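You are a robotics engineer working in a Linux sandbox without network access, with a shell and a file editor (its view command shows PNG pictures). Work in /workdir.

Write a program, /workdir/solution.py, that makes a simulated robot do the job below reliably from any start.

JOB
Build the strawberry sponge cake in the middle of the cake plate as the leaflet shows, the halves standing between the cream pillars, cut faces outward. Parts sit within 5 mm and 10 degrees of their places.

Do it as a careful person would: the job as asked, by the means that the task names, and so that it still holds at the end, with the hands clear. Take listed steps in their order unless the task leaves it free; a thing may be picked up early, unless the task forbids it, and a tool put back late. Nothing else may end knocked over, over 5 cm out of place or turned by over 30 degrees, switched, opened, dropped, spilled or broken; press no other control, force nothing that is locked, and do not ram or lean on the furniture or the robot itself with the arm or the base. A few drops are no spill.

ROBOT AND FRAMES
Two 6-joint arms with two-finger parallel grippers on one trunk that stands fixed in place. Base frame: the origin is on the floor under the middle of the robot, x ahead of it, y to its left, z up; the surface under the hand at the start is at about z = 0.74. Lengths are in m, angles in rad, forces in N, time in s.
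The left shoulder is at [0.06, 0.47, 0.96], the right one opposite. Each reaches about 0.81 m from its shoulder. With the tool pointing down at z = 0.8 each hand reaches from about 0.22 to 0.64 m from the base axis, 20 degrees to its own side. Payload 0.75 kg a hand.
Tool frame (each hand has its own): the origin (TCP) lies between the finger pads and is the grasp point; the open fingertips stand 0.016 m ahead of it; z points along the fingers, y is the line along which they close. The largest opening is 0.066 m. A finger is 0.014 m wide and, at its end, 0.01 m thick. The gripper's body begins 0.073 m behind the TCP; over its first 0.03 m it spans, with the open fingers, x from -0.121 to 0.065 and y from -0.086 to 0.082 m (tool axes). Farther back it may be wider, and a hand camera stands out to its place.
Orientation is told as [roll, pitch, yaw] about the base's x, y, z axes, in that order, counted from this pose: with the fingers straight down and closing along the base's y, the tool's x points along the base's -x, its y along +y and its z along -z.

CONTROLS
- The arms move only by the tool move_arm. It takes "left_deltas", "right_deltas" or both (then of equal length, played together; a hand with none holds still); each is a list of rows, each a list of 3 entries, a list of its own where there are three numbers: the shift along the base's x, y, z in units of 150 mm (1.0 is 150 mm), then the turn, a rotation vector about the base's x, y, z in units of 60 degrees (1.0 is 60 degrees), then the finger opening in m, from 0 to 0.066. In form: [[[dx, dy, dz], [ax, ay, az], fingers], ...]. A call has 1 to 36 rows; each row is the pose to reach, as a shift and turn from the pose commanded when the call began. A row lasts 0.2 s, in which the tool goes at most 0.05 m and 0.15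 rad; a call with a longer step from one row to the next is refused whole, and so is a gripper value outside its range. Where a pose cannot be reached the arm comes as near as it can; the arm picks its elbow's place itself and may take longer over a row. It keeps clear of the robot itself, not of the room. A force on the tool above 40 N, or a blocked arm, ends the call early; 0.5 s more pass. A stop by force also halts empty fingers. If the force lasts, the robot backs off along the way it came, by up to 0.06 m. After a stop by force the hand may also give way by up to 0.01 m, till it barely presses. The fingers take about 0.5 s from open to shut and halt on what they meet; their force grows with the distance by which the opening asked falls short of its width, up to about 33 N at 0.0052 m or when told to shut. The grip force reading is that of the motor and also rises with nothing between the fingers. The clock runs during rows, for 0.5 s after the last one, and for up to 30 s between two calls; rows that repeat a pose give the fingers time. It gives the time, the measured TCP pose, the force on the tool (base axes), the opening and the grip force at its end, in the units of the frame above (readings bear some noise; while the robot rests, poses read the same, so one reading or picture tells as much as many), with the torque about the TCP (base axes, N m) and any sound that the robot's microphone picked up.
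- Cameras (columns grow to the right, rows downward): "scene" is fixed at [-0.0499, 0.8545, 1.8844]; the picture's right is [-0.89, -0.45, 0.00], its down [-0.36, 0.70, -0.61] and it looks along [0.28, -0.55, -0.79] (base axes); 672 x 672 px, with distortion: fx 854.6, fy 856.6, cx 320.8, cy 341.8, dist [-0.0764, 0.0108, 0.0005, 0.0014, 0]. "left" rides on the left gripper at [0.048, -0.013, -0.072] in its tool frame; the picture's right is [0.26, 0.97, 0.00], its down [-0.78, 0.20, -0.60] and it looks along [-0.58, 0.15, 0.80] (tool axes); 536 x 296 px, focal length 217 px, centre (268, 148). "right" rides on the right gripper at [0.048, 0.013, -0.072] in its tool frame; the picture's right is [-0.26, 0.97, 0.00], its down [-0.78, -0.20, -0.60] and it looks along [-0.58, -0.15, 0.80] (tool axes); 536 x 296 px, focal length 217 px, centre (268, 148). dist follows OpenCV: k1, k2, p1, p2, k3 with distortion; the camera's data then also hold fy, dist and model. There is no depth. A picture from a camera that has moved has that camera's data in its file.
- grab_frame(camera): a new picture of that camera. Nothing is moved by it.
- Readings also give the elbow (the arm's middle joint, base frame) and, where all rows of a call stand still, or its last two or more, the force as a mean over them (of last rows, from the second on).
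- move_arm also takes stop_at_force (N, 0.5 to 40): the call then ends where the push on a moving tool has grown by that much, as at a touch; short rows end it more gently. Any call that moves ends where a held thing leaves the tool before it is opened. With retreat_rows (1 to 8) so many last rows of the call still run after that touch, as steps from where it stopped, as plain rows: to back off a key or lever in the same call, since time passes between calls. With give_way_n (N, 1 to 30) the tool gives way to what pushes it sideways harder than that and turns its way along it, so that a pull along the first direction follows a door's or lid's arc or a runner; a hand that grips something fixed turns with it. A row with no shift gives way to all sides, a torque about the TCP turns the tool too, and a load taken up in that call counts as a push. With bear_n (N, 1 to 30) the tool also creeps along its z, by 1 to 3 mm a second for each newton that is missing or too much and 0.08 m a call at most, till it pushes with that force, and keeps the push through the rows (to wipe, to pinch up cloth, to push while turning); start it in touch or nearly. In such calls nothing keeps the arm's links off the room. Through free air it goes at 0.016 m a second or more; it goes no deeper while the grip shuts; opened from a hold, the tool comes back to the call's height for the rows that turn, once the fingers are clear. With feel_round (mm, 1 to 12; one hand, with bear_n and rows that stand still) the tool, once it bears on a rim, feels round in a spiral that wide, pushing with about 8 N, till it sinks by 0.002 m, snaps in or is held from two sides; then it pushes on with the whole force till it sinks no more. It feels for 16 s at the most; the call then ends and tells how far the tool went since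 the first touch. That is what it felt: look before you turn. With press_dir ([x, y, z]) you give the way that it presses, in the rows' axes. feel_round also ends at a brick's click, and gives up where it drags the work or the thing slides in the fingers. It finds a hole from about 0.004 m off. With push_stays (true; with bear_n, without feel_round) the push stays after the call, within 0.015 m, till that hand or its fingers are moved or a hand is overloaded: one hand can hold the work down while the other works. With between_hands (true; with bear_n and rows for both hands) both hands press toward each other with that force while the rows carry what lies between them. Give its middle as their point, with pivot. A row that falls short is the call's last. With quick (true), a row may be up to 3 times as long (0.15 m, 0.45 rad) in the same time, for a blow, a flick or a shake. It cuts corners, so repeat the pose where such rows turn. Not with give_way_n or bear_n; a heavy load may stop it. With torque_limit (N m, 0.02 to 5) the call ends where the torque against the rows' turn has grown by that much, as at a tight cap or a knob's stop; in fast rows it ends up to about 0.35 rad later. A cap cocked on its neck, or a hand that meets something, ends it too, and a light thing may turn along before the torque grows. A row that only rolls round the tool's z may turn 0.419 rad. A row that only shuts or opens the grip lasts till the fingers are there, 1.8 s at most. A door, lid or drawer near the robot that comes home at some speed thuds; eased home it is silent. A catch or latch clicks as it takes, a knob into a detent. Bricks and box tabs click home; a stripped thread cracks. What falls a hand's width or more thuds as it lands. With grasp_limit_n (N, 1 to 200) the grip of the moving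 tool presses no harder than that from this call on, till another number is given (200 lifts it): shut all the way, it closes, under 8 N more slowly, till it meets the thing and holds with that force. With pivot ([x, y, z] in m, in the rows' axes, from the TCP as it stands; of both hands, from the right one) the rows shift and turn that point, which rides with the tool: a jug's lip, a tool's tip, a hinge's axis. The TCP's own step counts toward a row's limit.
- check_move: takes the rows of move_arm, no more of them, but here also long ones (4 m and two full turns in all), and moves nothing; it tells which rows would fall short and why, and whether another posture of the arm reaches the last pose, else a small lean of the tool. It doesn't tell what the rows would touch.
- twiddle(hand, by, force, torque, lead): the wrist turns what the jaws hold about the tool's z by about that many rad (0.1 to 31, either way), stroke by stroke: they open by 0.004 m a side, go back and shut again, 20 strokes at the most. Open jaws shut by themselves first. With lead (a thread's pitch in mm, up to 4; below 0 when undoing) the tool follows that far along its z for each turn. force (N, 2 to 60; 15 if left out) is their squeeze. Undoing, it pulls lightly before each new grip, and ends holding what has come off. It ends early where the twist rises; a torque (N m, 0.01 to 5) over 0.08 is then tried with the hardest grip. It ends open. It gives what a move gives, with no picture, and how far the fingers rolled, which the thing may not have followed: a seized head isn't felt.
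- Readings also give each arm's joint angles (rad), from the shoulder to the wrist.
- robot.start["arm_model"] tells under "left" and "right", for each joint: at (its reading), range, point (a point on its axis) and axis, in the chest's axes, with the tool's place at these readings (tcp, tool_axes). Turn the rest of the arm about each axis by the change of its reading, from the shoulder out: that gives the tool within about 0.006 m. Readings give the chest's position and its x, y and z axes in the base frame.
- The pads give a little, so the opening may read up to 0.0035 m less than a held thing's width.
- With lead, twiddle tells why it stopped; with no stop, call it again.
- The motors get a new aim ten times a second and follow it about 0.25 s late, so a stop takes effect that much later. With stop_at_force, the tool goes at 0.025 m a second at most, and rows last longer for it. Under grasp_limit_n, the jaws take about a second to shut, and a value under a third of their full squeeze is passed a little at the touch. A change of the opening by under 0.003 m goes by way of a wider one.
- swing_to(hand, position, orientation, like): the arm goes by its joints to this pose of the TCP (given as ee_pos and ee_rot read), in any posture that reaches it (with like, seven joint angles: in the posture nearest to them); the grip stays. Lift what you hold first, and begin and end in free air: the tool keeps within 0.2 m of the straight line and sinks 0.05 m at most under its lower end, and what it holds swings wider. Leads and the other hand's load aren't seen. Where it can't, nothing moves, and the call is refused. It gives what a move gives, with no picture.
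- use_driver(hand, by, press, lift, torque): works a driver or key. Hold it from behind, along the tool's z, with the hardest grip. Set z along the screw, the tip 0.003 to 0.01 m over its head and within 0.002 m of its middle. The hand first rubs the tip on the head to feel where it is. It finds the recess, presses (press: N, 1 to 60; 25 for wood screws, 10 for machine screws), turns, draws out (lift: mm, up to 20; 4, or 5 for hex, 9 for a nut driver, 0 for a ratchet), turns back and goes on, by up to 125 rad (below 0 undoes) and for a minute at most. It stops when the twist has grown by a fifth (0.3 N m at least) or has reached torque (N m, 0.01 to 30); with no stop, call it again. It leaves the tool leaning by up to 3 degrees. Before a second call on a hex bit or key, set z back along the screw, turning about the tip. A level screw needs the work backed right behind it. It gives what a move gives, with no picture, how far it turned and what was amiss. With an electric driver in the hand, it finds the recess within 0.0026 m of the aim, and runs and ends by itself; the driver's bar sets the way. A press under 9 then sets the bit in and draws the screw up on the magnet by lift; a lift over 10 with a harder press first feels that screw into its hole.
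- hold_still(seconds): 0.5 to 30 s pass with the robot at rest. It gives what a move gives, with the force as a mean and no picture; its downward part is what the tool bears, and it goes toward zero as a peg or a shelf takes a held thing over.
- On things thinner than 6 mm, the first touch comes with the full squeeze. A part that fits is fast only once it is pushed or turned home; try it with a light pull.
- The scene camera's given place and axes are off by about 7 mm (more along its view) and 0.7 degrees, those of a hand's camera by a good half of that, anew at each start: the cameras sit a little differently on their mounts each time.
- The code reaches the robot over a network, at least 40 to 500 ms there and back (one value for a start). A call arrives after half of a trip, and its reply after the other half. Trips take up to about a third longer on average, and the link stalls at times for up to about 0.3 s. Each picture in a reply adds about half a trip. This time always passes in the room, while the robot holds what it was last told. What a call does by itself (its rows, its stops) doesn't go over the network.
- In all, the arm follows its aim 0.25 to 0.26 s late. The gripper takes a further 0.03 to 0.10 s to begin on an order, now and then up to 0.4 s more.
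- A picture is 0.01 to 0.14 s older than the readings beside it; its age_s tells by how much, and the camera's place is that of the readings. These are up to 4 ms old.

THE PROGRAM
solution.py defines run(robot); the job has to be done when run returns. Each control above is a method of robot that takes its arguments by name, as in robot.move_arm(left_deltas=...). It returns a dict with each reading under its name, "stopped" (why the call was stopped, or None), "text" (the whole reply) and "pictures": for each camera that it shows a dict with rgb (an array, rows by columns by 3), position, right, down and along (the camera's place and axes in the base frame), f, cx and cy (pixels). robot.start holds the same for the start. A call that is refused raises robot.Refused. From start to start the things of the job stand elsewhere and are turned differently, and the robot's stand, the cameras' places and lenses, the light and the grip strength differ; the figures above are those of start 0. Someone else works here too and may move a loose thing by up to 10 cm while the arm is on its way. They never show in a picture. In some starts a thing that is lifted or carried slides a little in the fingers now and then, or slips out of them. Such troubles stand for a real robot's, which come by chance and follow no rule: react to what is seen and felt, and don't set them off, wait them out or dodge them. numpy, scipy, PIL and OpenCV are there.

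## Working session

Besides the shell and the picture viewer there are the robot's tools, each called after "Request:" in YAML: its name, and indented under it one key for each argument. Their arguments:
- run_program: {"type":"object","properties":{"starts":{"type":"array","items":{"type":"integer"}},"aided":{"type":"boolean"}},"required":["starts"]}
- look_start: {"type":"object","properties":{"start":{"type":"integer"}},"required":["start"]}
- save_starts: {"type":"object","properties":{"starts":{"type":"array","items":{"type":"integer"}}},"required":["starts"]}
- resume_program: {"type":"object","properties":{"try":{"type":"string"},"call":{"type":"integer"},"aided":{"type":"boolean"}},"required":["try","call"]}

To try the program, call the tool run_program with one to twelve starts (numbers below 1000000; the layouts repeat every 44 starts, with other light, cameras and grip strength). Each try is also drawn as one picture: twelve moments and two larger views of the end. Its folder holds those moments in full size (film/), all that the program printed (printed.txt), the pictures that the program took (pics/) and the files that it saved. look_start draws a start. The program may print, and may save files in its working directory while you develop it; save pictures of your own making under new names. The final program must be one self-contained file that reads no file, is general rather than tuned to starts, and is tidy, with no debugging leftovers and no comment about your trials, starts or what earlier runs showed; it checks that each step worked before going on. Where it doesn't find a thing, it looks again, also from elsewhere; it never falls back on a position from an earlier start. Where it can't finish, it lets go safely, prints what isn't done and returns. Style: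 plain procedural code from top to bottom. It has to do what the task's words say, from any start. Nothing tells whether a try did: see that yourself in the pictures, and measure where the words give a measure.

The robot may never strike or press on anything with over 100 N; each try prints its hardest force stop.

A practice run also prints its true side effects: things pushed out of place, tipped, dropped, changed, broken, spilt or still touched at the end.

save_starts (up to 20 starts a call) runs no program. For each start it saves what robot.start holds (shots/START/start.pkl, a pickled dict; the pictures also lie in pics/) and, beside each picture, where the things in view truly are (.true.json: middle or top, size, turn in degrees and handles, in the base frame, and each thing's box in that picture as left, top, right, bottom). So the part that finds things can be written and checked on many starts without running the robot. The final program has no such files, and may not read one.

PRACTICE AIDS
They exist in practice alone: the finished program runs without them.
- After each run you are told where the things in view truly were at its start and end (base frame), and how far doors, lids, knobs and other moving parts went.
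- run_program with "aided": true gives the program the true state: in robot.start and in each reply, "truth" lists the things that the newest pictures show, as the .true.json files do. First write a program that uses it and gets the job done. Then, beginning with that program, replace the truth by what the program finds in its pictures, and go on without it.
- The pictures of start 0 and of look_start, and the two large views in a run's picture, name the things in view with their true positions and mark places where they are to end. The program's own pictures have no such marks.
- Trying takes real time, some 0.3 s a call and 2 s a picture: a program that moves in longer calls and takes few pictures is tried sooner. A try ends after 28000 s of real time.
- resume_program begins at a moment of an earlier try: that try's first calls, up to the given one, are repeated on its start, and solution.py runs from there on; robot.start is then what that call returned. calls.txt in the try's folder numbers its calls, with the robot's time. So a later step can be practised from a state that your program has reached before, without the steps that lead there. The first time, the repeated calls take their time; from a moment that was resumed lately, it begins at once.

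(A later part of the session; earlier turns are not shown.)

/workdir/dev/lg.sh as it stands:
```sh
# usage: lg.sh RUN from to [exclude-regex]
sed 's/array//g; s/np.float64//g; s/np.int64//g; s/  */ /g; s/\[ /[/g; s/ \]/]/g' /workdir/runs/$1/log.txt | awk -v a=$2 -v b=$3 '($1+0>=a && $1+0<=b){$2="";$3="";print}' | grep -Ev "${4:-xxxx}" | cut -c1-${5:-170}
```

```bash
cd /workdir; cat src/57_find*; cat dev/q13.py; cat dev/simjob.py
```

```text
# ---------------------------------------------------------------- knowing where things are

def the(kind):
    return known(kind)[0]


def glimpse(view, thing):
    """The rings or the band of a thing in one picture, traced where they show, even if that is well off; or nothing."""
    seen, _ = find_plate([view], thing.p) if thing.kind == "plate" else find_sponge(thing.kind, [view], thing.p, 0.06)
    for reach in (6, 3):
        sighting = trace(view, seen, reach, 2)
        count, = adjust([sighting], reach / 4)
    sighting.thing = thing
    return [sighting] if count >= 20 else []


def calibrate(views, near):
    """Finds each arm's errors from the plate and the sponges in pictures from many sides; keeps only the plate."""
    things, world.things = [new_thing("plate", np.r_[near[:2], TABLE])] + sponges(), []
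    sightings = [sighting for view in views for thing in things for sighting in glimpse(view, thing)]
    own = np.array([[sighting.view.hand == hand for sighting in sightings] for hand in HANDS])
    log("calibrate", [[sum(s.view.hand == hand and s.thing is t for s in sightings) for t in things] for hand in HANDS])
    if own.sum(1).min() < 6:
        raise Lost("the plate")
    adjust(sightings, 20, HANDS)
    fitting = adjust(sightings, 2, HANDS) / [len(sighting.rays) for sighting in sightings]
    DEV.shares = [np.sort(fitting[o]) for o in own]
    if min(fitting[chosen].mean() for chosen in own) < 0.55:
        raise Lost("the pictures do not agree")
    adjust([trace(view, things[0], 4) for view in views], 1, HANDS)
    world.things = things[:1]


def look_at_sponge(hand, p, without):
    use(hand)
    fingers(hand, WIDEST)
    return look(hand, p + 0.015 * UP, 0.24, CAKE_AIMS, 0.7, without)


def survey(askew):
    """Finds the plate, the sponges and the trays, and calibrates both arms on them; returns the pictures."""
    mid_side = {hand: np.array([0.58, 0.32 * SIDE[hand], PEDESTAL]) for hand in HANDS}
    world.things, world.trays = [], []
    views = overview("left", askew) + overview("right", askew)
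    plate = spot_plate(views, np.array([0.5, 0.0]), 0.24)
    for hand, kind in SPONGES.items():
        sponge, score = find_sponge(kind, [view for view in views if view.hand == hand], mid_side[hand], 0.18)
        if score < 0.015:
            raise Lost("the " + kind)
        world.things.append(sponge)
    world.back = min(sponge.p[0] for sponge in world.things) + 0.09
    for hand, kind in SPONGES.items():
        views += look_all_round(hand, plate, 5) + look_at_sponge(hand, the(kind).p, the(kind))
    calibrate(views, plate)
    for hand, kind in SPONGES.items():
        own = [view for view in views if view.hand == hand]
        world.things.append(find_sponge(kind, own, mid_side[hand], 0.18)[0])
        find_yaw(own[-2:], the(kind))
    for reach in (5, 3, 2):
        counts = adjust([trace(view, thing, reach) for view in views for thing in world.things], reach / 4, HANDS)
    log("survey", counts.reshape(len(views), -1).T, [np.degrees(world.arm[h].errors[:6]) for h in HANDS])
    if counts.reshape(len(views), -1).sum(0).min() < 60:
        raise Lost("the plate or a sponge")
    for hand, kind in SPONGES.items():
        sponge = the(kind)
        tray = find_tray([view for view in views if length(view.p - sponge.p) < 0.5], sponge.p - (0.075, 0, 0), 0.04)
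        world.trays.append(tray)
        for fixture, x, y in (("pedestal", 0.075, 0), ("holder", -0.026, -0.099 * SIDE[hand])):
            world.things.append(new_thing(fixture, np.r_[(tray.p + tray.R @ (x, y, 0))[:2], TRAY_FLOOR]))
    between = np.mean([tray.p for tray in world.trays], 0)
    world.back, world.front = find_wood_end(views, between, 1), find_wood_end(views, between, -1)
    return views


def layers():
    """The plate and the sponges that lie on it, from the bottom up."""
    plate = the("plate")
    return [plate] + [sponge for sponge in sponges() if length((sponge.p - plate.p)[:2]) < 0.065 and not sponge.fallen]


def on_cake(thing):
    return length((centre(thing) - layers()[-1].p)[:2]) < 0.08 and centre(thing)[2] > PLATE_TOP + 0.03


def riders(layer):
    """The small parts that a sponge bears."""
    shifts = [(thing, centre(thing) - layer.p) for thing in world.things if thing.kind in SMALL and "sponge" in layer.kind]
    return [thing for thing, shift in shifts
            if length(shift[:2]) < (0.015 if KINDS[thing.kind].sunk else 0.08) and 0.03 < shift[2] < 0.09]


def missing(kind):
    return KINDS[kind].count - len(known(kind))


def add_parts(views, spots, kinds, way):
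    """Takes the spots that look most like a missing part for such parts."""
    fits = [(fit_part(kind, best_views(views, spot, 3), spot, 0.004, way), spot)
            for spot in spots if best_views(views, spot, 1) for kind in kinds if missing(kind) and vacant(spot, kind)]
    for part, spot in sorted(fits, key=lambda fit: -fit[0].score):
        enough = KINDS[part.kind].sure * (0.65 if on_cake(part) or part.kind == "rose" else 1)
        if way == "stuck":
            enough = 0.25 if length((centre(part) - spot)[:2]) < 0.01 else np.inf
        DEV.fits.append((part.kind, way, part.score, centre(part), missing(part.kind), vacant(centre(part), part.kind)))
        if missing(part.kind) and part.score > enough and vacant(centre(part), part.kind):
            world.things.append(part)


def vacant(p, kind, rose_rim=0.03):
    """Whether no known small part of this kind's colour is at a point."""
    alike = [thing for thing in world.things if thing.kind in SMALL and (thing.kind == "pick") == (kind == "pick")]
    sizes = [(rose_rim, rose_rim, 0.021) if thing.kind == "rose" else 0.021 for thing in alike]
    return all(length((p - centre(thing)) @ thing.R / size) > 1 for thing, size in zip(alike, sizes))


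def take_stock(views):
    """Drops the loose small parts that the pictures do not bear out, and finds the missing ones."""
    for thing in [thing for thing in world.things if thing.kind in SMALL and not on_cake(thing)]:
        shown = best_views(views, centre(thing), 3)
        if not shows(shown, thing) and match(thing.kind, shown, centre(thing)[None], thing.R[None], 0.5)[0] < 0.15:
            forget(thing)
    add_parts(views, [holder.p + 0.0775 * UP for holder in known("holder")], ("pick",), "stuck")
    for kind in ("pick", "rose") if len(layers()) == 3 else ():
        add_parts(views, [centre(places(kind)[0])], (kind,), "stuck")
    red = colour_spots(views, "red", 0.014)
    add_parts(views, red, ("half", "berry"), "resting")
    add_parts(views, red, ("rose", "half", "berry"), "leaning")
    add_parts(views, colour_spots(views, "green", 0.008), ("pick",), "leaning")


def search_table(kind):
    """Looks over the whole table, from new sides each time, till all parts of this kind are known."""
    for _ in range(4):
        if not missing(kind):
            return
        hands, askew = sorted(HANDS, key=lambda hand: world.arm[hand].parked), dice.uniform(-0.6, 0.6)
        views = [view for hand in hands for view in overview(hand, askew)]
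        views += sight(hands[-1], layers())
        take_stock(views)
        log("stock", [missing(k) for k in SMALL])
    if missing(kind):
        raise Unfinished("a %s cannot be found" % kind)


def fit_round(views, stack):
    """Fits a stack of round things to the pictures; tells whether enough of the circles at its foot and top were found."""
    for reach in (7, 4, 2):
        if "sponge" in stack[-1].kind:
            find_yaw(views, stack[-1])
        counts = adjust([trace(view, thing, reach) for thing in stack for view in views], reach / 4)
    log("counts", counts)
    counts, top = counts.reshape(len(stack), -1).sum(1), stack[-1]
    band = average(np.hstack([band_votes(view, top.p[None], top.R[None])[0] for view in views]), doubt=2)
    log("band %.3f" % band)
    return counts[0] >= 12 and counts[-1] >= (36 if top.kind == "plate" or band > 0.04 else 120)


def take_along(group, before, after):
    """Moves the records of things that stand on one that has moved."""
    motion = after.R @ before.R.T
    for rider in group:
        rider.p, rider.R = after.p + motion @ (rider.p - before.p), motion @ rider.R


def settle(sponge):
    """Takes a fallen sponge for sound again if it lies level; the halves that it may have struck must be seen anew."""
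    if sponge.kind == "nested sponge" and length((sponge.p - the("pillared sponge").p)[:2]) < 0.2:
        for half in known("half"):
            half.seen_by = None
    forget(sponge)
    floor = floor_under(sponge.p, for_sponge=True)
    world.things.append(sponge)
    if sponge.R[2, 2] > 0.995 and abs(sponge.p[2] - floor) < 0.0035:
        sponge.p, sponge.R, sponge.fallen = np.r_[sponge.p[:2], floor], turn(2, bearing(sponge.R[:, 0])), False


def sight(hand, stack):
    """Measures the plate with its sponges, or one sponge, afresh; looks farther round if it has moved or fallen.

    A covered sponge shows too little to be measured well, and is taken to go with the plate.
    """
    before, borne = [new_thing(layer.kind, layer.p, layer.R) for layer in stack], [riders(layer) for layer in stack]
    for attempt in range(6):
        views = look_at_sponge(hand, stack[-1].p, stack[-1])
        if (attempt or not stack[0].fallen) and fit_round(views, stack):
            break
        views += overview(hand, dice.uniform(-0.6, 0.6)) if attempt else []
        for layer in stack:
            forget(layer)
        for layer, old in zip(stack, before):
            layer.fallen = stack[0].kind != "plate"
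            if layer.kind == "plate":
                found, _ = find_plate(views, spot_plate(views, old.p, 0.13))
            else:
                found, _ = find_sponge(layer.kind, views, old.p, 0.24 if layer.fallen else 0.13, 0.2 * layer.fallen)
            layer.p, layer.R = found.p, found.R @ turn(2, bearing(old.R[:, 0]))
            world.things.append(layer)
    else:
        raise Unfinished("the %s cannot be found" % stack[-1].kind)
    log("sight", hand, [(t.kind[:3], (t.p - b.p)[:2] * 1e3, round(np.degrees(bearing(t.R[:, 0])), 1)) for t, b in zip(stack, before)])
    if len(stack) == 3:
        stack[1].p, stack[1].R = before[1].p + stack[0].p - before[0].p, before[1].R
    if stack[0].fallen:
        log("FALLEN", stack[0].p * 1e3, "tilt %.1f" % np.degrees(np.arccos(min(1, stack[0].R[2, 2]))))
        settle(stack[0])
    for layer, old, group in zip(stack, before, borne):
        take_along(group, old, layer)
        layer.seen_by = hand
        for rider in group if length(layer.p - old.p) > 0.012 else ():
            rider.seen_by = None
    return views


def tell_apart(thing, found, twin):
    """Corrects the records if what was taken for a half is clearly a whole berry, or the other way round."""
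    if twin.score > max(0.5, found.score + 0.08):
        for other in [thing] + [other for other in known(twin.kind) if not on_cake(other)]:
            forget(other)
        world.things += [twin] * (missing(twin.kind) > 0)
        raise Lost("a %s is a %s" % (thing.kind, twin.kind))


def examine(hand, thing):
    """Measures a small part in two close pictures; the turn of a half on the cake is averaged with the last look's."""
    kind, near, shape = thing.kind, centre(thing), KINDS[thing.kind]
    use(hand)
    if kind == "rose":
        fingers(hand, WIDEST)
    views = look(hand, near, 0.15, WIDE_AIMS if kind == "rose" else CLOSE_AIMS, 0.95, thing)
    stands, way = upright(thing), "stuck" if shape.sunk else "resting"
    found = fit_part(kind, views, near, 0.004, way) if stands else fit_toppled(kind, views, near, 0.004)
    if stands and kind == "half" and on_cake(thing):
        unturned = fit_part(kind, views, near, 0.003, way, turn(2, bearing(thing.R[:, 0])), 0.3)
        log("unturned %.2f %.2f" % (unturned.score, found.score))
        found = unturned if unturned.score > found.score - 0.08 else found
        twist = turn_between(found.R, thing.R)
        if thing.looks and length(twist) < 0.25:
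            R = rotation(twist / 2) @ found.R
            found.p, found.R = centre(found) - R @ middle(kind), R
    if stands and shape.sunk and length((centre(found) - near)[:2]) > 0.01:
        found.score = 0.0
    if found.score < shape.sure + (0.1 if shape.sunk else 0.15):
        other = fit_toppled(kind, views, near, 0.008) if stands or shape.sunk else fit_part(kind, views, near, 0.008, way)
        log("other", "%.2f %.2f" % (found.score, other.score), other.R[2, 2])
        if other.score > found.score + 0.08 and (other.R[2, 2] < (0.85 if shape.sunk else 0.985) or not stands):
            found = other
    if kind in TWINS and found.score < 0.55 and not on_cake(thing):
        tell_apart(thing, found, fit_part(TWINS[kind], views, near, 0.004, "resting"))
    log("examine", hand, kind, "%.2f" % found.score, (centre(found) - near) * 1e3, "tilt %.0f" % np.degrees(np.arccos(min(1, found.R[2, 2]))))
    forget(thing)
    seen = found.score > 0.65 * shape.sure or found.score > 0.1 and shows(views, found)
    if not seen or not vacant(centre(found), kind, 0.021 if found.score > shape.sure else 0.03):
        raise Lost("a %s is not where it was" % kind)
    thing.p, thing.R, thing.looks = found.p, found.R, thing.looks + 1
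    thing.seen_by, thing.seen_at, thing.views = hand, found.p, views
    world.things.append(thing)


def measure(hand, thing):
    if thing.kind in SMALL:
        examine(hand, thing)
    else:
        sight(hand, layers() if any(thing is layer for layer in layers()) else [thing])
exec(open('/workdir/dev/off.py').read())
D=load('028_start42')
fs=sorted(glob.glob('/workdir/runs/028_start42/mark_*.pkl'),key=lambda f:int(f.split('_')[-1][:-4]))
for f in (fs[0],fs[1],fs[-1]):
    vars(world).update(pickle.load(open(f,'rb')))
    print(f,[(t.kind[:3],(t.p*1e3).round()) for t in sponges()],world.back)
    for h in known('half'):
        if from_shoulder(h.p)>0.66:
            c=grip_costs('half',h.p,h.R,h); hop=fetch(h)
            print(' ',(h.p*1e3).round(),'%.3f'%from_shoulder(centre(h)),c.min((1,2)),'fetch %.1f'%hop.cost, (hop.hand,hop.end.p.round(3),np.degrees(np.arccos(-(h.R@hop.grip.R)[2,2]))) if np.isfinite(hop.cost) else '')
            keep=world.things
            for name in ('pillared sponge','nested sponge','plate','rose'):
                world.things=[t for t in keep if t.kind!=name and not (name=='pillared sponge' and t.kind=='half' and t.p[2]>0.77)]
                print('     without',name,grip_costs('half',h.p,h.R,h).min((1,2)),'fetch %.1f'%fetch(h).cost)
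            world.things=keep
"""Runs the job logic on true layouts with perfect execution."""
exec(open('/workdir/dev/simplan.py').read().split("def goals_for")[0])
OUT=[]
def log(*a): pass
def measure(hand,t): t.seen_by=hand
def sight(hand,stack):
    for t in stack: t.seen_by=hand
def search_table(kind): pass
def recover(s): raise s
def carry(hop):
    rough=hop.grip is not None
    if not rough: choose_spins(hop)
    t=hop.thing
    for h in HANDS: world.arm[h].parked=h!=hop.hand
    riders=[o for o in known('half') if t.kind=='pillared sponge' and on_cake(o)]; before=new_thing(t.kind,t.p,t.R)
    t.p,t.R=hop.end.p,hop.end.R; take_along(riders,before,t)
    direct=min(offset(t,g) for g in places(t.kind))<0.1
    OUT.append({'pillared sponge':'S','nested sponge':'N'}.get(t.kind,t.kind[0])+hop.hand[0].upper()+('t' if hop.turns else '%.0f'%hop.cost if direct else '>')+'!'*rough)
if __name__=='__main__':
  for i in map(int,sys.argv[1:]):
    from_truth(i); c=the('plate').p; t0=time.time(); OUT.clear(); n={k:len(known(k)) for k in KINDS}
    for kinds in (["pillared sponge", "half", "pillared sponge"],["nested sponge"],["berry","pick"]):
        for kind in kinds:
            try:
                while kind in SMALL and kind!='pick' and missing(kind):
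                    p,R=resting_places(new_thing(kind,[0,0,0])); k=dice.choice(np.flatnonzero((p[:,1]*(1 if kind=='half' else -1)>0.25)&(p[:,0]<0.55))); world.things.append(new_thing(kind,p[k],R[k]))
                if known(kind): build(kind)
            except Unfinished as e: OUT.append('FAIL-'+kind)
            except IndexError: OUT.append('?')
    print(i,*['%.2f'%length((c-SHOULDER[h])[:2]) for h in HANDS],*OUT,'%.0fs'%(time.time()-t0),flush=True)
```

```bash
cd /workdir; cat src/50_parts*; sh dev/lg.sh 028_start246 1000 1300 "counts|band|toppled|other|unturned|confirm" 200 | head -70
```

```text
# ---------------------------------------------------------------- small parts, trays and leaflet

def search(score, p, R, spread, rounds=10):
    """Breeds the poses (p, R) toward the best score(p, R, coarseness); returns the best one and its score."""
    for k in range(rounds):
        coarseness = 0.72 ** k
        best = np.repeat(np.argsort(-score(p, R, coarseness))[:max(4, 20 - 3 * k)], max(6, 2 * k))
        moves = dice.normal(size=(len(best), 6)) * spread * coarseness
        moves[np.r_[True, np.diff(best) != 0]] = 0
        p, R = p[best] + moves[:, :3], rotation(moves[:, 3:]) @ R[best]
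    scores = score(p, R, 0.0)
    return p[scores.argmax()], R[scores.argmax()], scores.max()


def outline(view, points, count=32):
    """Evenly spaced pixels on the outline of each convex body, and the outward normals there."""
    pixels = project(view, points)
    compass = outward(np.arange(24) * np.pi / 12)[:, :2]
    corners = np.take_along_axis(pixels, (compass @ np.swapaxes(pixels, 1, 2)).argmax(-1)[..., None], 1)
    sides = np.roll(corners, -1, 1) - corners
    ends = np.cumsum(length(sides), 1)
    marks = ends[:, -1:] * (np.arange(count) + 0.5) / count
    rows, side = np.arange(len(points))[:, None], (ends[:, None] < marks[..., None]).sum(-1)
    along = unit(sides[rows, side])
    return corners[rows, side] + sides[rows, side] - along * (ends[rows, side] - marks)[..., None], along[..., ::-1] * (1, -1)


def contrast(view, colour, points, coarseness):
    """How much more of the colour lies inside each body's outline than outside it, point by point."""
    pixels, normals = outline(view, points)
    width = 1.2 + 0.004 * coarseness * view.f / length(points[0, 0] - view.p)
    inside, outside = (np.clip(sample(view, colour, pixels + k * width * normals), 0, 0.8) for k in (-1, 1))
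    return np.tanh(2 * (inside - outside))


def floor_under(p, for_sponge=False):
    """The height of what lies under these points; a sponge rests on the other's pillars."""
    floor = np.full(p.shape[:-1], TABLE)
    for tray in world.trays:
        floor = np.where(over_rim(tray, p) < 0, TRAY_FLOOR, floor)
    for thing in world.things:
        if thing.kind in ("plate", "pedestal") or "sponge" in thing.kind:
            shape = KINDS[thing.kind].posts
            top = thing.p[2] + (shape[:, 2].max() if for_sponge else shape[0, 2])
            floor = np.where(length((p - thing.p)[..., :2]) < shape[0, 3], np.maximum(floor, top), floor)
    return floor


def match(kind, views, p, R, coarseness=0.0, stuck=False):
    """How well the pictures show a part with its middle at each of these poses; of a stuck one, only the head shows."""
    return np.mean([average(contrast(view, colour, place(p, R, points - middle(kind)), coarseness), -1, doubt=4)
                    for view in views for colour, points in KINDS[kind].bodies[:1 if stuck else 2]], 0)


def shows(views, thing):
    """Whether the core of a small part has its colour in all these pictures."""
    colour, points = KINDS[thing.kind].bodies[0]
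    core = place(centre(thing), thing.R, 0.65 * (points - middle(thing.kind)))
    strengths = [colour_at(view, colour, core) for view in views]
    return all((strength > 0.5).sum() >= 0.7 * np.isfinite(strength).sum() for strength in strengths)


def fit_part(kind, views, near, doubt, way, like=np.eye(3), yaw_doubt=np.pi):
    """The pose of a part with its middle near a point: "resting" tilted as in like, "leaning" anyhow, or "stuck" in a hole."""
    points, leaning = hull(kind) - middle(kind), way == "leaning"

    def above_floor(p, R):
        return p[..., 2] + (R[..., 2, :] @ points.T).min(-1) - floor_under(p)

    def rest(p, R):
        return p - above_floor(p, R)[..., None] * UP if way == "resting" else p

    def score(p, R, coarseness):
        afloat = np.maximum(0, np.abs(above_floor(p, R)) - 0.005) * leaning
        return match(kind, views, rest(p, R), R, coarseness, way == "stuck") - 20 * afloat

    free = np.array([1, 1, way != "resting", leaning, leaning, 1])
    R = turn(2, yaw_doubt * dice.uniform(-1, 1, 200)) @ like
    if leaning:
        R = np.vstack([R, turn(2, dice.uniform(-np.pi, np.pi, 200))])
        R = np.vstack([Rotation.random(600, dice).as_matrix(), rotation(0.15 * dice.normal(size=(400, 3))) @ R])
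    p = near + dice.normal(size=(len(R), 3)) * free[:3] * doubt
    if leaning:
        p -= above_floor(p, R)[:, None] * UP
    p, R, best = search(score, p, R, free * ([0.003] * 3 + [0.3] * 3), 12 if leaning else 10)
    p = rest(p, R)
    if KINDS[kind].spins > 1:
        R = turn(2, bearing(R[:, 2])) @ turn(1, np.arccos(min(1, R[2, 2])))
    thing = new_thing(kind, p - R @ middle(kind), R)
    thing.score = best
    return thing


def fit_toppled(kind, views, near, doubt):
    """The pose of a part that is not upright: lying flat, unless leaning on something fits clearly better."""
    flat = max((fit_part(kind, views, near, doubt, "resting", R) for R in turn(1, KINDS[kind].lies)), key=lambda fit: fit.score)
    leaning = fit_part(kind, views, near, doubt, "leaning", flat.R, 0.1)
    log("toppled %.2f %.2f" % (flat.score, leaning.score))
    return leaning if leaning.score > flat.score + 0.3 * KINDS[kind].sure else flat


def unhidden(view, points):
    """Whether points can be seen past the sponges and what may stand on them; on a sponge, past its pillars and hub."""
    bulk = np.reshape([(*sponge.p[:2], 0.08, posts_of(sponge)[:, 3].max()) for sponge in sponges()], (-1, 4))
    seen, aboard = in_sight(view.p, points, bulk), (length(points[:, None, :2] - bulk[:, :2]) < 0.08).any(1)
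    seen[aboard] = in_sight(view.p, points[aboard], np.vstack([posts_of(sponge) for sponge in sponges()]))
    return seen


def colour_spots(views, colour, height):
    """Points at a height over the table where all pictures agree on a strong colour, the largest spots first."""
    grid = ground_grid(np.array([world.back - 0.21, 0, 0]), (0.21, 0.72), 0.003)
    grid[..., 2] = floor_under(grid) + height
    votes = []
    for view in views:
        strength = np.clip((colour_at(view, colour, grid) - 0.25) / 0.3, 0, 1)
        strength[length(grid - view.p) > 0.6] = np.nan
        seen = np.isfinite(strength)
        strength[seen] = np.where(unhidden(view, grid[seen]), strength[seen], np.nan)
        votes.append(strength)
    agreed = (average(votes, doubt=0.45) > 0.72) & (grid[..., 0] > world.front - 0.01)
    size = cv2.GaussianBlur(agreed.astype(np.float32), (0, 0), 2)
    spots = []
    while size.max() > 0.2:
        spots.append(best_of(grid, size)[0])
        size[length((grid - spots[-1])[..., :2]) < 0.024] = 0
    return spots


def best_views(views, point, count):
    """The nearest pictures that show the point."""
    ring = point + 0.015 * outward(np.arange(6) * SIXTH)
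    shown = [view for view in views
             if (np.isfinite(colour_at(view, "red", ring)) & unhidden(view, ring)).mean() > 0.8]
    return sorted(shown, key=lambda view: length(view.p - point))[:count]


def find_tray(views, near, reach):
    """The pose of a tray within reach of a point, going by its rim."""
    along = np.linspace(-0.85, 0.85, 14)[:, None]
    normals = np.repeat(outward(np.arange(4) * np.pi / 2), len(along), 0)
    rim = (normals + np.tile(along, (4, 1)) * np.cross(UP, normals)) * np.r_[TRAY_HALF, 0]
    p = ground_grid(np.r_[near[:2], TRAY_RIM - 0.002], reach, 0.01).reshape(-1, 3)
    p, R, score = search(lambda p, R, coarseness: border_score(views, place(p, R, rim), place(0 * p, R, normals), coarseness),
                         p, turn(2, np.zeros(len(p))), np.array([0.008, 0.008, 0, 0, 0, 0.03]))
    return Record(p=p, R=R, score=score)


def find_wood_end(views, start, direction):
    """The x at which the table's wood ends, going from start ahead (1) or back (-1)."""
    grid = ground_grid(np.r_[start[:2] + (0.2 * direction, 0), TABLE], (0.2, 0.12), 0.004)
    wood = np.median(average([colour_at(view, "wood", grid) for view in views]), 1)[::direction]
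    steps = gaussian_filter1d(wood, 1.5, order=1)
    return grid[::direction, 0, 0][np.argmax(steps < 0.5 * steps.min()) + 1]
1029.6   sight left [('pla', ([-0.2, 0.2]), (-0.0)), ('pil', ([0.1, -0.7]), (-120.5)), ('nes', ([0.4, -1.]), (-0.4))]
1029.6   stock [0, 0, 0, 0]
1029.6   plan berry right 3.4 [534. -424. 744.] [646.7 -23.3 844.] None
1047.5   sight right [('pla', ([0.3, 0.]), (-0.0)), ('pil', ([-0.4, -0.]), (-120.5)), ('nes', ([-0.3, 1.2]), (-0.4))]
1047.5   plan berry right 3.4 [534. -424. 744.] [646.7 -22.7 844.] None
1055.3   examine right berry 0.63 [-0.2 0.2 0.] tilt 0
1055.3   plan berry right 3.4 [533.8 -423.8 744.] [646.7 -22.7 844.] None
1068.2   grasp right berry miss [1.2 -0.4 0.3] tilt 52 h 24 [-1.2 1.5 0.4] [0. 0.9 -1.1]
1083.1   put miss [0.1 0.8 -1.] gap 26.4 26.4 tilt 52 [0.3 0.6 1.1] [-1.2 -0.5 -1.8] [-0.9 0.3 0.6]
1089.3   examine right berry 0.49 [0.8 -0. 0.] tilt 0
1089.3   OFFSET 0.16
1089.3   plan berry right 3.7 [485.9 -344.9 744.] [619. 26. 844.] None
1099.7   examine right berry 0.70 [-0.5 -0.4 0.] tilt 0
1099.7   plan berry right 3.7 [485.4 -345.3 744.] [619. 26. 844.] None
1111.2   grasp right berry miss [-2.1 1.4 -0.6] tilt 52 h 24 [0. -0.1 -1.2] [0.5 0.2 0.2]
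1126.3   put miss [0.9 -1.4 -1.9] gap 26.6 26.6 tilt 52 [-0.9 1.1 1.] [0.9 -0.7 2.6] [0.7 -1.2 -1.9]
1132.5   examine right berry 0.60 [-0.1 2.9 0.] tilt 0
1132.5   OFFSET 0.58
1132.5   plan berry left 2.1 [618.9 28.9 844.] [534.7 -21.9 844.] None
1145.6   sight left [('pla', ([0. , -0.3]), (-0.0)), ('pil', ([0.9, -0.6]), (-120.5)), ('nes', ([0.9, -1.4]), (-0.7))]
1145.6   plan berry right 2.0 [486.8 -278.6 744.] [618.5 -72. 844.] None
1160.6   sight right [('pla', ([0.1, 0.1]), (-0.0)), ('pil', ([-0.7, 0.7]), (-120.5)), ('nes', ([-1.2, 1.2]), (-0.5))]
1160.6   plan berry left 2.1 [618.7 28.7 844.] [534.6 -22.1 844.] None
1173.3   sight left [('pla', ([-0.2, -0.]), (-0.0)), ('pil', ([0.5, -0.7]), (-120.5)), ('nes', ([0.9, -1.5]), (-0.5))]
1173.3   plan berry right 2.0 [486.8 -278.6 744.] [618.5 -72. 844.] None
1186.8   sight right [('pla', ([0.3, 0.2]), (-0.0)), ('pil', ([0.3, -0.8]), (-120.5)), ('nes', ([-0.5, 1.4]), (-0.6))]
1186.8   plan berry left 2.2 [619.1 28.6 844.] [534.8 -21.9 844.] None
1201.3   sight left [('pla', ([-0.2, -0.2]), (-0.0)), ('pil', ([0.6, -0.4]), (-120.5)), ('nes', ([0.8, -1.1]), (-0.7))]
1201.3   plan berry right 2.0 [486.8 -278.6 744.] [618.5 -71.9 844.] None
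1216.0   sight right [('pla', ([0.2, 0.1]), (-0.0)), ('pil', ([0.3, -0.9]), (-120.5)), ('nes', ([-0.7, 1.1]), (-0.6))]
1216.0   plan berry left 2.2 [619.2 28.6 844.] [534.9 -21.9 844.] None
1230.4   sight left [('pla', ([-0.5, 0.]), (-0.0)), ('pil', ([1.2, 0.3]), (-120.5)), ('nes', ([0.4, -1.]), (-0.6))]
1230.4   plan berry right 2.0 [486.8 -278.6 744.] [618.3 -71.7 844.] None
1243.5   sight right [('pla', ([0.3, -0.1]), (-0.0)), ('pil', ([0.5, -1.2]), (-120.5)), ('nes', ([-0.6, 0.9]), (-0.6))]
1243.5   plan berry left 2.2 [619.1 28.5 844.] [534.7 -21.9 844.] None
1257.5   sight left [('pla', ([-0.1, -0.]), (-0.0)), ('pil', ([0.9, -0.2]), (-120.5)), ('nes', ([0.8, -0.9]), (-0.7))]
1257.5   plan berry right 2.0 [486.8 -278.6 744.] [618.5 -71.9 844.] None
1271.8   sight right [('pla', ([0.1, 0.1]), (-0.0)), ('pil', ([0.2, -0.7]), (-120.5)), ('nes', ([-0.7, 0.8]), (-0.8))]
1271.8   plan berry left 2.2 [619.2 28.3 844.] [534.8 -21.8 844.] None
1286.1   sight left [('pla', ([-0. , -0.2]), (-0.0)), ('pil', ([0.8, -0.6]), (-120.5)), ('nes', ([1.1, -1.1]), (-0.6))]
1286.1   plan berry right 2.0 [486.8 -278.6 744.] [618.7 -72. 844.] None
```

```bash
cd /workdir; sh dev/lg.sh 028_start246 2560 3020 "counts|band|toppled|other|unturned|confirm" 190 | head -90
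```

```text
2566.9   sight left [('pla', ([-0.4, 0.]), (0.0)), ('pil', ([0.5, -0.8]), (-120.5)), ('nes', ([0. , -2.2]), (-5.6))]
2566.9   plan berry left 2.8 [400.2 -27.9 740.] [627.8 18.6 844.] None
2575.5   examine left berry 0.65 [-0.3 -0. 0.] tilt 0
2575.5   plan berry left 2.8 [399.8 -27.9 740.] [627.8 18.6 844.] None
2590.4   grasp left berry miss [2.7 2.2 0.6] tilt 45 h 25 [-1.6 -0.1 -0.] [-1.6 0.1 -0.7]
2604.0   put miss [-1.1 -0.4 -1.5] gap 26.8 26.7 tilt 45 [-1. 0.2 1.2] [-0. 0.1 -2.] [-0.4 0. -1.6]
2610.7   examine left berry 0.53 [1.6 -0.8 0.] tilt 0
2610.7   OFFSET 0.36
2610.7   plan berry right 2.8 [419.2 -410. 744.] [572. 24. 844.] None
2624.3   sight right [('pla', ([0.1, -0.]), (-0.0)), ('pil', ([-0.7, 0.8]), (-120.5)), ('nes', ([-0.8, 1.3]), (-5.8))]
2624.3   plan berry left 2.7 [628.8 18.9 844.] [569.5 26.6 844.] None
2636.7   sight left [('pla', ([-0.4, 0.1]), (-0.0)), ('pil', ([0.3, -0.8]), (-120.5)), ('nes', ([0.4, -1.4]), (-6.6))]
2636.7   plan berry right 2.8 [419.2 -410. 744.] [572.6 24.4 844.] None
2649.7   sight right [('pla', ([0.7, -0.2]), (-0.0)), ('pil', ([-0.1, 0.3]), (-120.5)), ('nes', ([-0. , 1.3]), (-6.0))]
2649.7   plan berry left 2.7 [629.3 18.7 844.] [569.9 26.6 844.] None
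2662.6   sight left [('pla', ([-0.4, 0.2]), (-0.0)), ('pil', ([0.6, -0.5]), (-120.5)), ('nes', ([0.6, -1.2]), (-5.8))]
2662.6   plan berry right 2.8 [419.2 -410. 744.] [572.5 24.2 844.] None
2675.5   sight right [('pla', ([0.1, -0.2]), (-0.0)), ('pil', ([-1. , 1.6]), (-120.5)), ('nes', ([-0.9, 1.1]), (-6.0))]
2675.5   plan berry left 2.7 [629.1 18.7 844.] [569.8 26.6 844.] None
2688.2   sight left [('pla', ([-0.1, 0.3]), (-0.0)), ('pil', ([0.7, -0.5]), (-120.5)), ('nes', ([0.8, -1.]), (-6.0))]
2688.2   plan berry right 2.8 [419.2 -410. 744.] [572.5 24.4 844.] None
2701.4   sight right [('pla', ([0.2, -0.3]), (-0.0)), ('pil', ([-0.5, 0.4]), (-120.5)), ('nes', ([-0.7, 0.8]), (-6.0))]
2701.4   plan berry left 2.7 [629.1 18.5 844.] [569.8 26.5 844.] None
2714.4   sight left [('pla', ([-0.2, 0.3]), (-0.0)), ('pil', ([0.6, -0.5]), (-120.5)), ('nes', ([0.7, -0.9]), (-6.0))]
2714.4   plan berry right 2.8 [419.2 -410. 744.] [572.5 24.3 844.] None
2727.8   sight right [('pla', ([0.3, 0.1]), (-0.0)), ('pil', ([-0.3, 0.7]), (-120.5)), ('nes', ([-0.6, 1.4]), (-5.9))]
2727.8   plan berry left 2.7 [629.1 19.1 844.] [569.8 26.8 844.] None
2740.3   sight left [('pla', ([-0.4, -0.3]), (-0.0)), ('pil', ([0.4, -1.]), (-120.5)), ('nes', ([0.4, -1.6]), (-6.4))]
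2740.3   plan berry right 2.8 [419.2 -410. 744.] [572.6 24.3 844.] None
2753.2   sight right [('pla', ([0. , -0.2]), (-0.0)), ('pil', ([-0.9, 1.2]), (-120.5)), ('nes', ([-0.7, 0.9]), (-6.1))]
2753.2   plan berry left 2.7 [628.9 18.3 844.] [569.6 26.3 844.] None
2765.8   sight left [('pla', ([-0. , 0.3]), (-0.0)), ('pil', ([0.9, -0.2]), (-120.5)), ('nes', ([0.6, -0.5]), (-6.3))]
2765.8   plan berry left 2.8 [629.8 17.6 844.] [570.1 26.4 844.] None
2775.8   grasp left berry miss [0.8 0. 4.3] tilt 45 h 25 [-0. 1.7 -1.9] [1.2 1. 0.2]
2777.0   BAD GRIP 0.0396
2777.0   LOST the berry is not held as it should be
2838.6   sight right [('pla', ([0.2, -0.]), (-0.0)), ('pil', ([-0.6, 0.9]), (-120.5)), ('nes', ([0.1, 1.]), (-6.3))]
2838.6   stock [0, 0, 0, 0]
2838.6   plan berry left 2.7 [629.2 19.4 844.] [570.3 26.8 844.] None
2853.0   sight left [('pla', ([-0.1, -0.1]), (-0.0)), ('pil', ([0.7, -1.1]), (-120.5)), ('nes', ([1. , -1.2]), (-5.9))]
2853.0   plan berry right 2.8 [419.2 -410. 744.] [573.2 24.3 844.] None
2866.2   sight right [('pla', ([0.1, 0.2]), (-0.0)), ('pil', ([-1.6, 3.1]), (-120.5)), ('nes', ([-1.1, 1.7]), (-6.1))]
2866.2   plan berry left 2.6 [628.8 20. 844.] [570. 27. 844.] None
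2878.7   sight left [('pla', ([-0.2, -0.1]), (-0.0)), ('pil', ([1. , -0.6]), (-120.5)), ('nes', ([1. , -1.4]), (-6.0))]
2878.7   plan berry right 2.8 [419.2 -410. 744.] [573.2 24.7 844.] None
2891.8   sight right [('pla', ([0.2, 0.1]), (-0.0)), ('pil', ([-1.6, 3.2]), (-120.5)), ('nes', ([-1. , 1.4]), (-6.1))]
2891.8   plan berry left 2.6 [628.9 20. 844.] [570. 27. 844.] None
2904.6   sight left [('pla', ([-0.1, -0.1]), (-0.0)), ('pil', ([0.8, -0.9]), (-120.5)), ('nes', ([1. , -1.6]), (-6.1))]
2904.6   plan berry right 2.8 [419.2 -410. 744.] [573.3 24.5 844.] None
2917.5   sight right [('pla', ([0.1, 0.]), (-0.0)), ('pil', ([-0.5, -0.3]), (-120.5)), ('nes', ([-0.9, 1.]), (-6.5))]
2917.5   plan berry left 2.7 [629.3 19.3 844.] [570.4 26.8 844.] None
2930.9   sight left [('pla', ([-0.2, 0.1]), (-0.0)), ('pil', ([0.6, -0.8]), (-120.5)), ('nes', ([0.9, -1.1]), (-5.9))]
2930.9   plan berry right 2.8 [419.2 -410. 744.] [573.1 24.3 844.] None
2944.1   sight right [('pla', ([0.3, -0.]), (-0.0)), ('pil', ([-0.4, 0.8]), (-120.5)), ('nes', ([-0.7, 1.7]), (-6.1))]
2944.1   plan berry left 2.6 [629.1 20.1 844.] [570.2 27. 844.] None
2956.5   sight left [('pla', ([-0.3, 0.1]), (-0.0)), ('pil', ([0.5, -0.4]), (-120.5)), ('nes', ([0.1, -1.1]), (-6.6))]
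2956.5   plan berry left 2.7 [629.7 18.7 844.] [570.6 26.7 844.] None
2962.0   examine left berry 0.56 [0.1 -0.4 0.] tilt 0
2962.0   plan berry left 2.7 [629.8 18.3 844.] [570.6 26.7 844.] None
2971.1   grasp left berry miss [0.2 0.9 -1.7] tilt 45 h 25 [-0.2 -0.4 1.9] [-0. -0.4 -2.9]
2982.1   put miss [-0.7 -0.8 -1.] gap 26.8 26.8 tilt 45 [0.5 1.2 -5.9] [0.1 -0.3 -1.9] [0.6 -0.4 1.4]
2995.5   examine left berry 0.50 [0.5 0.1 0.] tilt 0
2995.5   OFFSET 0.11
2995.5   plan berry right 8.7 [419.2 -410. 744.] [400.2 -27.4 740.] None
3007.8   examine right berry 0.66 [-0. -0.1 0.] tilt 0
3007.8   DEAD END there have been too many setbacks
3010.9   MARK berry call 1554
3010.9   DEAD END there have been too many setbacks
3010.9   MARK berry call 1554
3010.9   DEAD END there have been too many setbacks
3010.9   END [('plate', ([590.2, -23.2, 740.]), 0), ('pillared sponge', ([591.2, -22.1, 750.]), -120), ('half', ([529.9, -56.8, 780.]), -151), ('half', ([589.2, -92.7, 780.]), -90), ('half',
```

```bash
cd /workdir; cat src/70_carry*; sed -n 1,60p src/10_head.py; grep -n "def new_thing" -A12 src/*
```

```text
# ---------------------------------------------------------------- carrying

def choose_spins(hop):
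    """Fixes the tool's pose in the part's frame, and the very pose in which the part is put down."""
    thing, end, shape = hop.thing, hop.end, KINDS[hop.thing.kind]
    hand, hold = HANDS.index(hop.hand), shape.holds[hop.hold]
    here, there = (grip_costs(thing.kind, pose.p, pose.R, thing)[hand, hop.hold] for pose in (thing, end))
    spins = turn(2, np.arange(shape.spins) * 2 * np.pi / shape.spins)
    swing = np.arccos(np.clip((np.einsum("aij,bij->ab", thing.R @ spins, end.R @ spins) - 1) / 2, -1, 1))
    costs = here[:, None] + there + 0.3 * swing
    first, last = np.unravel_index(costs.argmin(), costs.shape)
    if hop.turns is not None:
        first, last = hop.turns
    hop.grip = Record(p=spins[first] @ hold.p, R=spins[first] @ hold.R, width=hold.width, opening=hold.opening, play=0.005)
    hop.end = new_thing(thing.kind, end.p, end.R @ spins[last] @ spins[first].T)


def gripped(pose, grip):
    """The tool's pose when it holds a part at this pose."""
    return pose.p + pose.R @ grip.p, pose.R @ grip.R


def lower(hand, p, R, heights, drift=0.0):
    """Comes down to a pose in stages, correcting the aim on the way, till something is in the way; returns the miss."""
    for height in heights[:-1]:
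        miss = glide(hand, p + height * UP, R, gain=0.7)
        DEV.stages.append(miss * 1e3)
        if miss[2] < -0.014:
            return miss - height * UP
    return glide(hand, p + heights[-1] * UP + drift, R, step=0.006)


def confirm_part(view, thing):
    """Tells from a close picture whether a small part has stayed, and refines its place."""
    kind, views, stuck = thing.kind, thing.views + [view], KINDS[thing.kind].sunk and upright(thing)
    spread = np.array([0.001, 0.001, 0, 0, 0, 0.05 * (kind == "half")])
    p, R, _ = search(lambda p, R, _: match(kind, views, p, R, 0, stuck), centre(thing)[None], thing.R[None], spread, 5)
    log("confirm %.2f" % match(kind, [view], p[None], R[None], 0, stuck)[0], (p - centre(thing)) * 1e3, "%.1f" % np.degrees(length(turn_between(thing.R, R))))
    thing.p, thing.R = p - R @ middle(kind), R
    return match(kind, [view], p[None], R[None], 0, stuck)[0] > 0.4 * KINDS[kind].sure


def confirm_sponge(view, sponge):
    """Tells from a close picture whether a sponge has stayed, going by the dark hole in its hub."""
    feet = sponge.p + ground_grid(np.zeros(3), 0.003, 0.0015).reshape(-1, 3)
    top = KINDS[sponge.kind].posts[1, 2]
    hole, hub = (colour_at(view, "dark", place(feet, sponge.R, lathe([(radius, top)]))) for radius in (0.0045, 0.011))
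    log("confirm %.3f" % np.clip(np.nan_to_num(hole - hub), -0.2, 0.2).mean(-1).max())
    return np.clip(np.nan_to_num(hole - hub), -0.2, 0.2).mean(-1).max() > 0.12


def check_stem(hop):
    """Measures with both cameras how a part with a stem sits in the fingers.

    Returns how high over its place it must be let go to keep the fingers clear, or None if it cannot be stuck in so.
    """
    hand, grip, kind = hop.hand, hop.grip, hop.thing.kind
    views, (tool_p, tool_R) = [snap(hand)], tool(hand)
    R0 = tool_R @ grip.R.T
    p0, spread = tool_p + R0 @ (middle(kind) - grip.p), np.array([0.0015] * 3 + [0.08] * 3)
    views += look_across(hand, p0 - 0.5 * R0 @ middle(kind))

    def score(p, R, coarseness):
        unlikely = (length(p - p0) / 0.003) ** 2 + (length(turn_between(R0, R)) / 0.15) ** 2
        return match(kind, views, p, R, coarseness) - 0.015 * np.log1p(unlikely)

    moves = dice.normal(size=(600, 6)) * spread * dice.uniform(0, 3, (600, 1))
    p, R, best = search(score, p0 + moves[:, :3], rotation(moves[:, 3:]) @ R0, spread, 12)
    log("stem %.2f" % best, "was %.2f" % match(kind, views, p0[None], R0[None])[0], len(views), "head", (p - p0) * 1e3 @ tool_R, "turn", np.degrees(turn_between(R0, R)) @ tool_R, "tip", (p - p0 - (R - R0) @ middle(kind)) * 1e3)
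    DEV.held(p0, R0, p, R)
    if best > 0.5 * KINDS[kind].sure:
        grip.p, grip.R = middle(kind) + R.T @ (tool_p - p), R.T @ tool_R
        world.arm[hand].load = (hull(kind) - grip.p) @ grip.R
    p, R = gripped(hop.end, grip)
    within_reach = reachable(hand, p, R) and extension(hand, p + KINDS[kind].sunk * UP, R) < REACH + 0.007
    heights = np.array([0.001, 0.003, 0.005, 0.007])
    room = grip_room(hand, p + heights[:, None] * UP, np.tile(R, (len(heights), 1, 1)), grip, posts())
    log("release", within_reach, room * 1e3)
    return heights[np.argmax(room >= min(room[-1], -0.003))] if within_reach and room[-1] > -0.006 else None


def let_go(hop, rise):
    arm = world.arm[hop.hand]
    arm.hop, arm.load = None, np.zeros((0, 3))
    fingers(hop.hand, hop.grip.opening)
    p, R = tool(hop.hand)
    glide(hop.hand, p + rise * UP, R)


def leave(thing, p, R, fallen=False):
    """Notes where a part has been left, with whatever it bears."""
    borne = riders(thing)
    take_along(borne, thing, new_thing(thing.kind, p, R))
    for rider in borne:
        rider.seen_by = None
    thing.p, thing.R, thing.seen_by, thing.looks, thing.fallen = p, R, None, 0, fallen
    world.things.append(thing)


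def lay_aside(hop):
    """Lowers a part that cannot go to its place: a small one on to a free spot, a sponge on to what is under it."""
    hand, (p, R) = hop.hand, tool(hop.hand)
    points = np.vstack([world.arm[hand].load, finger(gap(hand), 1), finger(gap(hand), -1)])
    if hop.thing.kind in SMALL:
        attitudes = np.vstack([turn(2, np.arange(12) * np.pi / 6) @ axes for axes in (R, FINGERS_DOWN)])
        spots = free_spots(hop.thing)[:, None] + (HOVER - (attitudes[:, 2] @ points.T).min(-1))[:, None] * UP
        attitudes = np.broadcast_to(attitudes, spots.shape + (3,))
        costs = pose_costs(hand, spots - (HOVER - 0.002) * UP, attitudes, hop.grip, posts())
        costs += 2 * length(spots - p) + 3 * (np.arange(24) >= 12)
        if np.isfinite(costs).any():
            with suppress(Lost):
                travel(hand, best_of(spots, -costs)[0], best_of(attitudes, -costs)[0])
    p, R = tool(hand)
    glide(hand, np.r_[p[:2], floor_under(p, hop.thing.kind not in SMALL) - (points @ R[2]).min()], R)


def empty_hands():
    """Ends a carry that has gone wrong, with the part put down and the hand clear of it."""
    for hand, arm in world.arm.items():
        hop, arm.hop = arm.hop, None
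        if hop:
            if len(arm.load) and gap(hand) > 0.003:
                lay_aside(hop)
            p, R = tool(hand)
            R = R @ hop.grip.R.T
            p = p - R @ hop.grip.p
            let_go(hop, 2 * HOVER)
            if hop.thing.kind not in SMALL:
                leave(hop.thing, np.r_[p[:2], floor_under(p, for_sponge=True)], turn(2, bearing(R[:, 0])), True)


def pick_up(hop, rise):
    """Checks from just above that the part is still there, grips it and lifts it."""
    hand, thing, grip, arm = hop.hand, hop.thing, hop.grip, world.arm[hop.hand]
    use(hand)
    fingers(hand, grip.opening)
    p, R = gripped(thing, grip)
    travel(hand, p + HOVER * UP, R)
    thing.seen_by = None
    if not (confirm_part if thing.kind in SMALL else confirm_sponge)(snap(hand), thing):
        raise Lost("the %s has moved" % thing.kind)
    p, R = gripped(thing, grip)
    miss = lower(hand, p, R, (0.028, 0.012, 0.0))
    log("grasp", hand, thing.kind, "miss", miss * 1e3, "tilt %.0f" % np.degrees(np.arccos(min(1, -R[2, 2]))), "h %.0f" % (grip.p[2] * 1e3), *DEV.stages[-2:])
    if length(miss) > 0.008:
        world.blocked.append((p, R))
        glide(hand, p + 2 * HOVER * UP, R)
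        raise Lost("the fingers cannot get round the " + thing.kind)
    forget(thing)
    arm.hop = hop
    fingers(hand, 0.0, grasp_limit_n=12 if thing.kind in SMALL else 200)
    grip.p = grip.p - thing.R.T @ (miss - R[:, 1] * (miss @ R[:, 1]))
    arm.load = (hull(thing.kind) - grip.p) @ grip.R
    DEV.gap = gap(hand)
    glide(hand, p + rise * UP, R, gain=0.7)


def put_down(hop, heights):
    """Lowers the part and lets it go, unless something stops it short; tells whether it is down.

    A sponge that lands askew is set down over again. The pick can drag the sponges, so it leans toward the plate's middle.
    """
    hand, kind, (p, R) = hop.hand, hop.thing.kind, gripped(hop.end, hop.grip)
    into_cake = kind == "pick" and on_cake(hop.end)
    miss = lower(hand, p, R, heights, np.clip(the("plate").p - hop.end.p, -0.003, 0.003) * (1, 1, 0) * into_cake)
    for _ in range(2 * (kind not in SMALL)):
        if length(miss[:2]) > 0.0014 and miss[2] > -0.012:
            log("again", miss * 1e3)
            higher = max(0, -0.002 - miss[2])
            glide(hand, p + (SHORT_LIFT + higher) * UP, R)
            miss = lower(hand, p, R, np.add(SETTING_DOWN, (higher, higher, higher, 0)))
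    log("put", "miss", miss * 1e3, "gap %.1f %.1f" % (DEV.gap * 1e3, gap(hand) * 1e3), "tilt %.0f" % np.degrees(np.arccos(min(1, -R[2, 2]))), *DEV.stages[-3:])
    if miss[2] < (-0.011 if kind in SMALL else -0.02):
        glide(hand, p + (heights[0] + 0.012) * UP, R)
        return False
    let_go(hop, HOVER)
    leave(hop.thing, hop.end.p, hop.end.R)
    return True


def carry(hop):
    """Takes a part from where it is to the end of the hop."""
    if hop.grip is None:
        choose_spins(hop)
    thing, hand, sunk = hop.thing, hop.hand, KINDS[hop.thing.kind].sunk
    if thing.kind not in SMALL and not thing.fallen and length(hop.end.p - thing.p) < 0.07:
        pick_up(hop, SHORT_LIFT)
        if put_down(hop, SETTING_DOWN):
            return
    else:
        pick_up(hop, HOVER + sunk * upright(thing))
        sunk *= upright(hop.end)
        DEV.tag += " held"
        for _ in range(3 if sunk else 1):
            p, R = gripped(hop.end, hop.grip)
            travel(hand, p + (sunk + HOVER) * UP, R)
            release = check_stem(hop) if sunk else -0.0015
            if release is None:
                break
            if put_down(hop, (sunk + 0.028, sunk + 0.012, sunk + 0.005, release)):
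                return
    layers()[-1].seen_by = None
    raise Lost("the %s does not go into its place" % thing.kind)
"""Builds the strawberry sponge cake of the leaflet with two arms and their hand cameras.

The arms first calibrate themselves on the plate's rings and find every part. Then each part goes to its place in
hops: it is measured from close by, gripped, carried, put down and measured again. A part that no single hop can
place is put down on the way for a new grip or for the other hand; one that has slipped or been moved is sought anew.
"""
from contextlib import suppress
from itertools import product
from types import SimpleNamespace as Record

import cv2
import numpy as np
from scipy.ndimage import gaussian_filter1d, map_coordinates
from scipy.optimize import linear_sum_assignment
from scipy.spatial.transform import Rotation

UP = np.array([0.0, 0.0, 1.0])
SIXTH = np.pi / 3

# The robot. Joints: waist, shoulder, elbow, forearm roll, wrist pitch, wrist roll.
HANDS = ("left", "right")
SIDE = {"left": 1, "right": -1}
SHOULDER = {hand: np.array([0.06, 0.47 * SIDE[hand], 0.96]) for hand in HANDS}
UPPER_ARM, FOREARM, WRIST, KINK = np.hypot(0.3, 0.06), 0.3, 0.1997, np.arctan2(0.06, 0.3)
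REACH = 0.592
JOINT_LOW = np.array([-2.6, -1.2, 0.5, -2.6, 0.25, -2.95])
JOINT_HIGH = np.array([2.6, 1.2, 2.7, 2.6, 2.12, 2.95])
FINGERS_DOWN = np.diag([-1.0, 1.0, -1.0])
WIDEST = 0.066
PINCH, HOVER = 0.008, 0.04
SHORT_LIFT, SETTING_DOWN = 0.027, (0.018, 0.011, 0.005, -0.002)
FRICTION_LAG = np.array([2.5, 12, 6, 3.5, 3.5, 2]) * 1e-3

# The errors of an arm, which are found from pictures: of its joints, its camera's mount and its stand.
JOINTS, MOUNT_SHIFT, MOUNT_TURN, STAND_SHIFT, STAND_TURN = slice(0, 6), slice(6, 9), slice(9, 12), slice(12, 15), slice(15, 18)
LIKELY_ERRORS = np.array([20, 10, 10, 50, 25, 40, 4, 3, 4, 5, 5, 5, 4, 4, 2, 6, 6, 0.1]) * 1e-3
NO_ERRORS = np.zeros(18)

# The work place.
TABLE, TRAY_FLOOR, TRAY_RIM, PEDESTAL, PLATE_TOP = 0.74, 0.744, 0.752, 0.774, 0.75
TRAY_HALF = np.array([0.17, 0.14])
LEAFLET_LEAN, ABOVE_ALL = 0.44, 0.875

# Where the left hand goes for an overview, the right one opposite: x, y, heading and tilt in degrees.
OVERVIEW = [(0.52, 0.32, 60, 20), (0.33, 0.36, 40, 10), (0.46, 0.08, 20, 20), (0.25, 0.0, -20, 0),
            (0.25, 0.24, -20, 0), (0.39, 0.56, -80, 0), (0.52, 0.48, -80, 0), (0.46, 0.16, -100, 10)]

# Where in the left camera's picture a thing is best shown, clear of the fingers, in focal lengths from its centre.
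CLOSE_AIMS = [(-0.31, -0.44), (0.05, -0.42), (0.42, -0.37)]
WIDE_AIMS = [(-0.3, -0.33), (0.03, -0.27), (0.36, -0.25)]
CAKE_AIMS = [(0.03, -0.1)]

# The parts in the order of the leaflet, and the sponge that each hand finds on its tray.
STEPS = ("pillared sponge", "half", "nested sponge", "berry", "pick", "rose")
SPONGES = {"right": "nested sponge", "left": "pillared sponge"}

# How far a stem moves in its hole before it takes the cake along.
PLAY = 0.0012

# What the planner counts for putting a part down and gripping it anew, and the seconds after which the job is given up.
src/15_kinds.py:81:def new_thing(kind, p, R=np.eye(3)):
src/15_kinds.py-82-    """A thing or a place; slack is the share of the allowed error beyond which a part is placed over again."""
src/15_kinds.py-83-    return Record(kind=kind, p=np.array(p, float), R=R, seen_by=None, seen_at=p, looks=0, fetches=0, fallen=False,
src/15_kinds.py-84-                  slack=0.45 if kind in SMALL else 0.25)
src/15_kinds.py-85-
src/15_kinds.py-86-
src/15_kinds.py-87-def forget(thing):
src/15_kinds.py-88-    world.things = [other for other in world.things if other is not thing]
src/15_kinds.py-89-
src/15_kinds.py-90-
src/15_kinds.py-91-def known(kind):
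src/15_kinds.py-92-    return [thing for thing in world.things if thing.kind == kind]
src/15_kinds.py-93-
```

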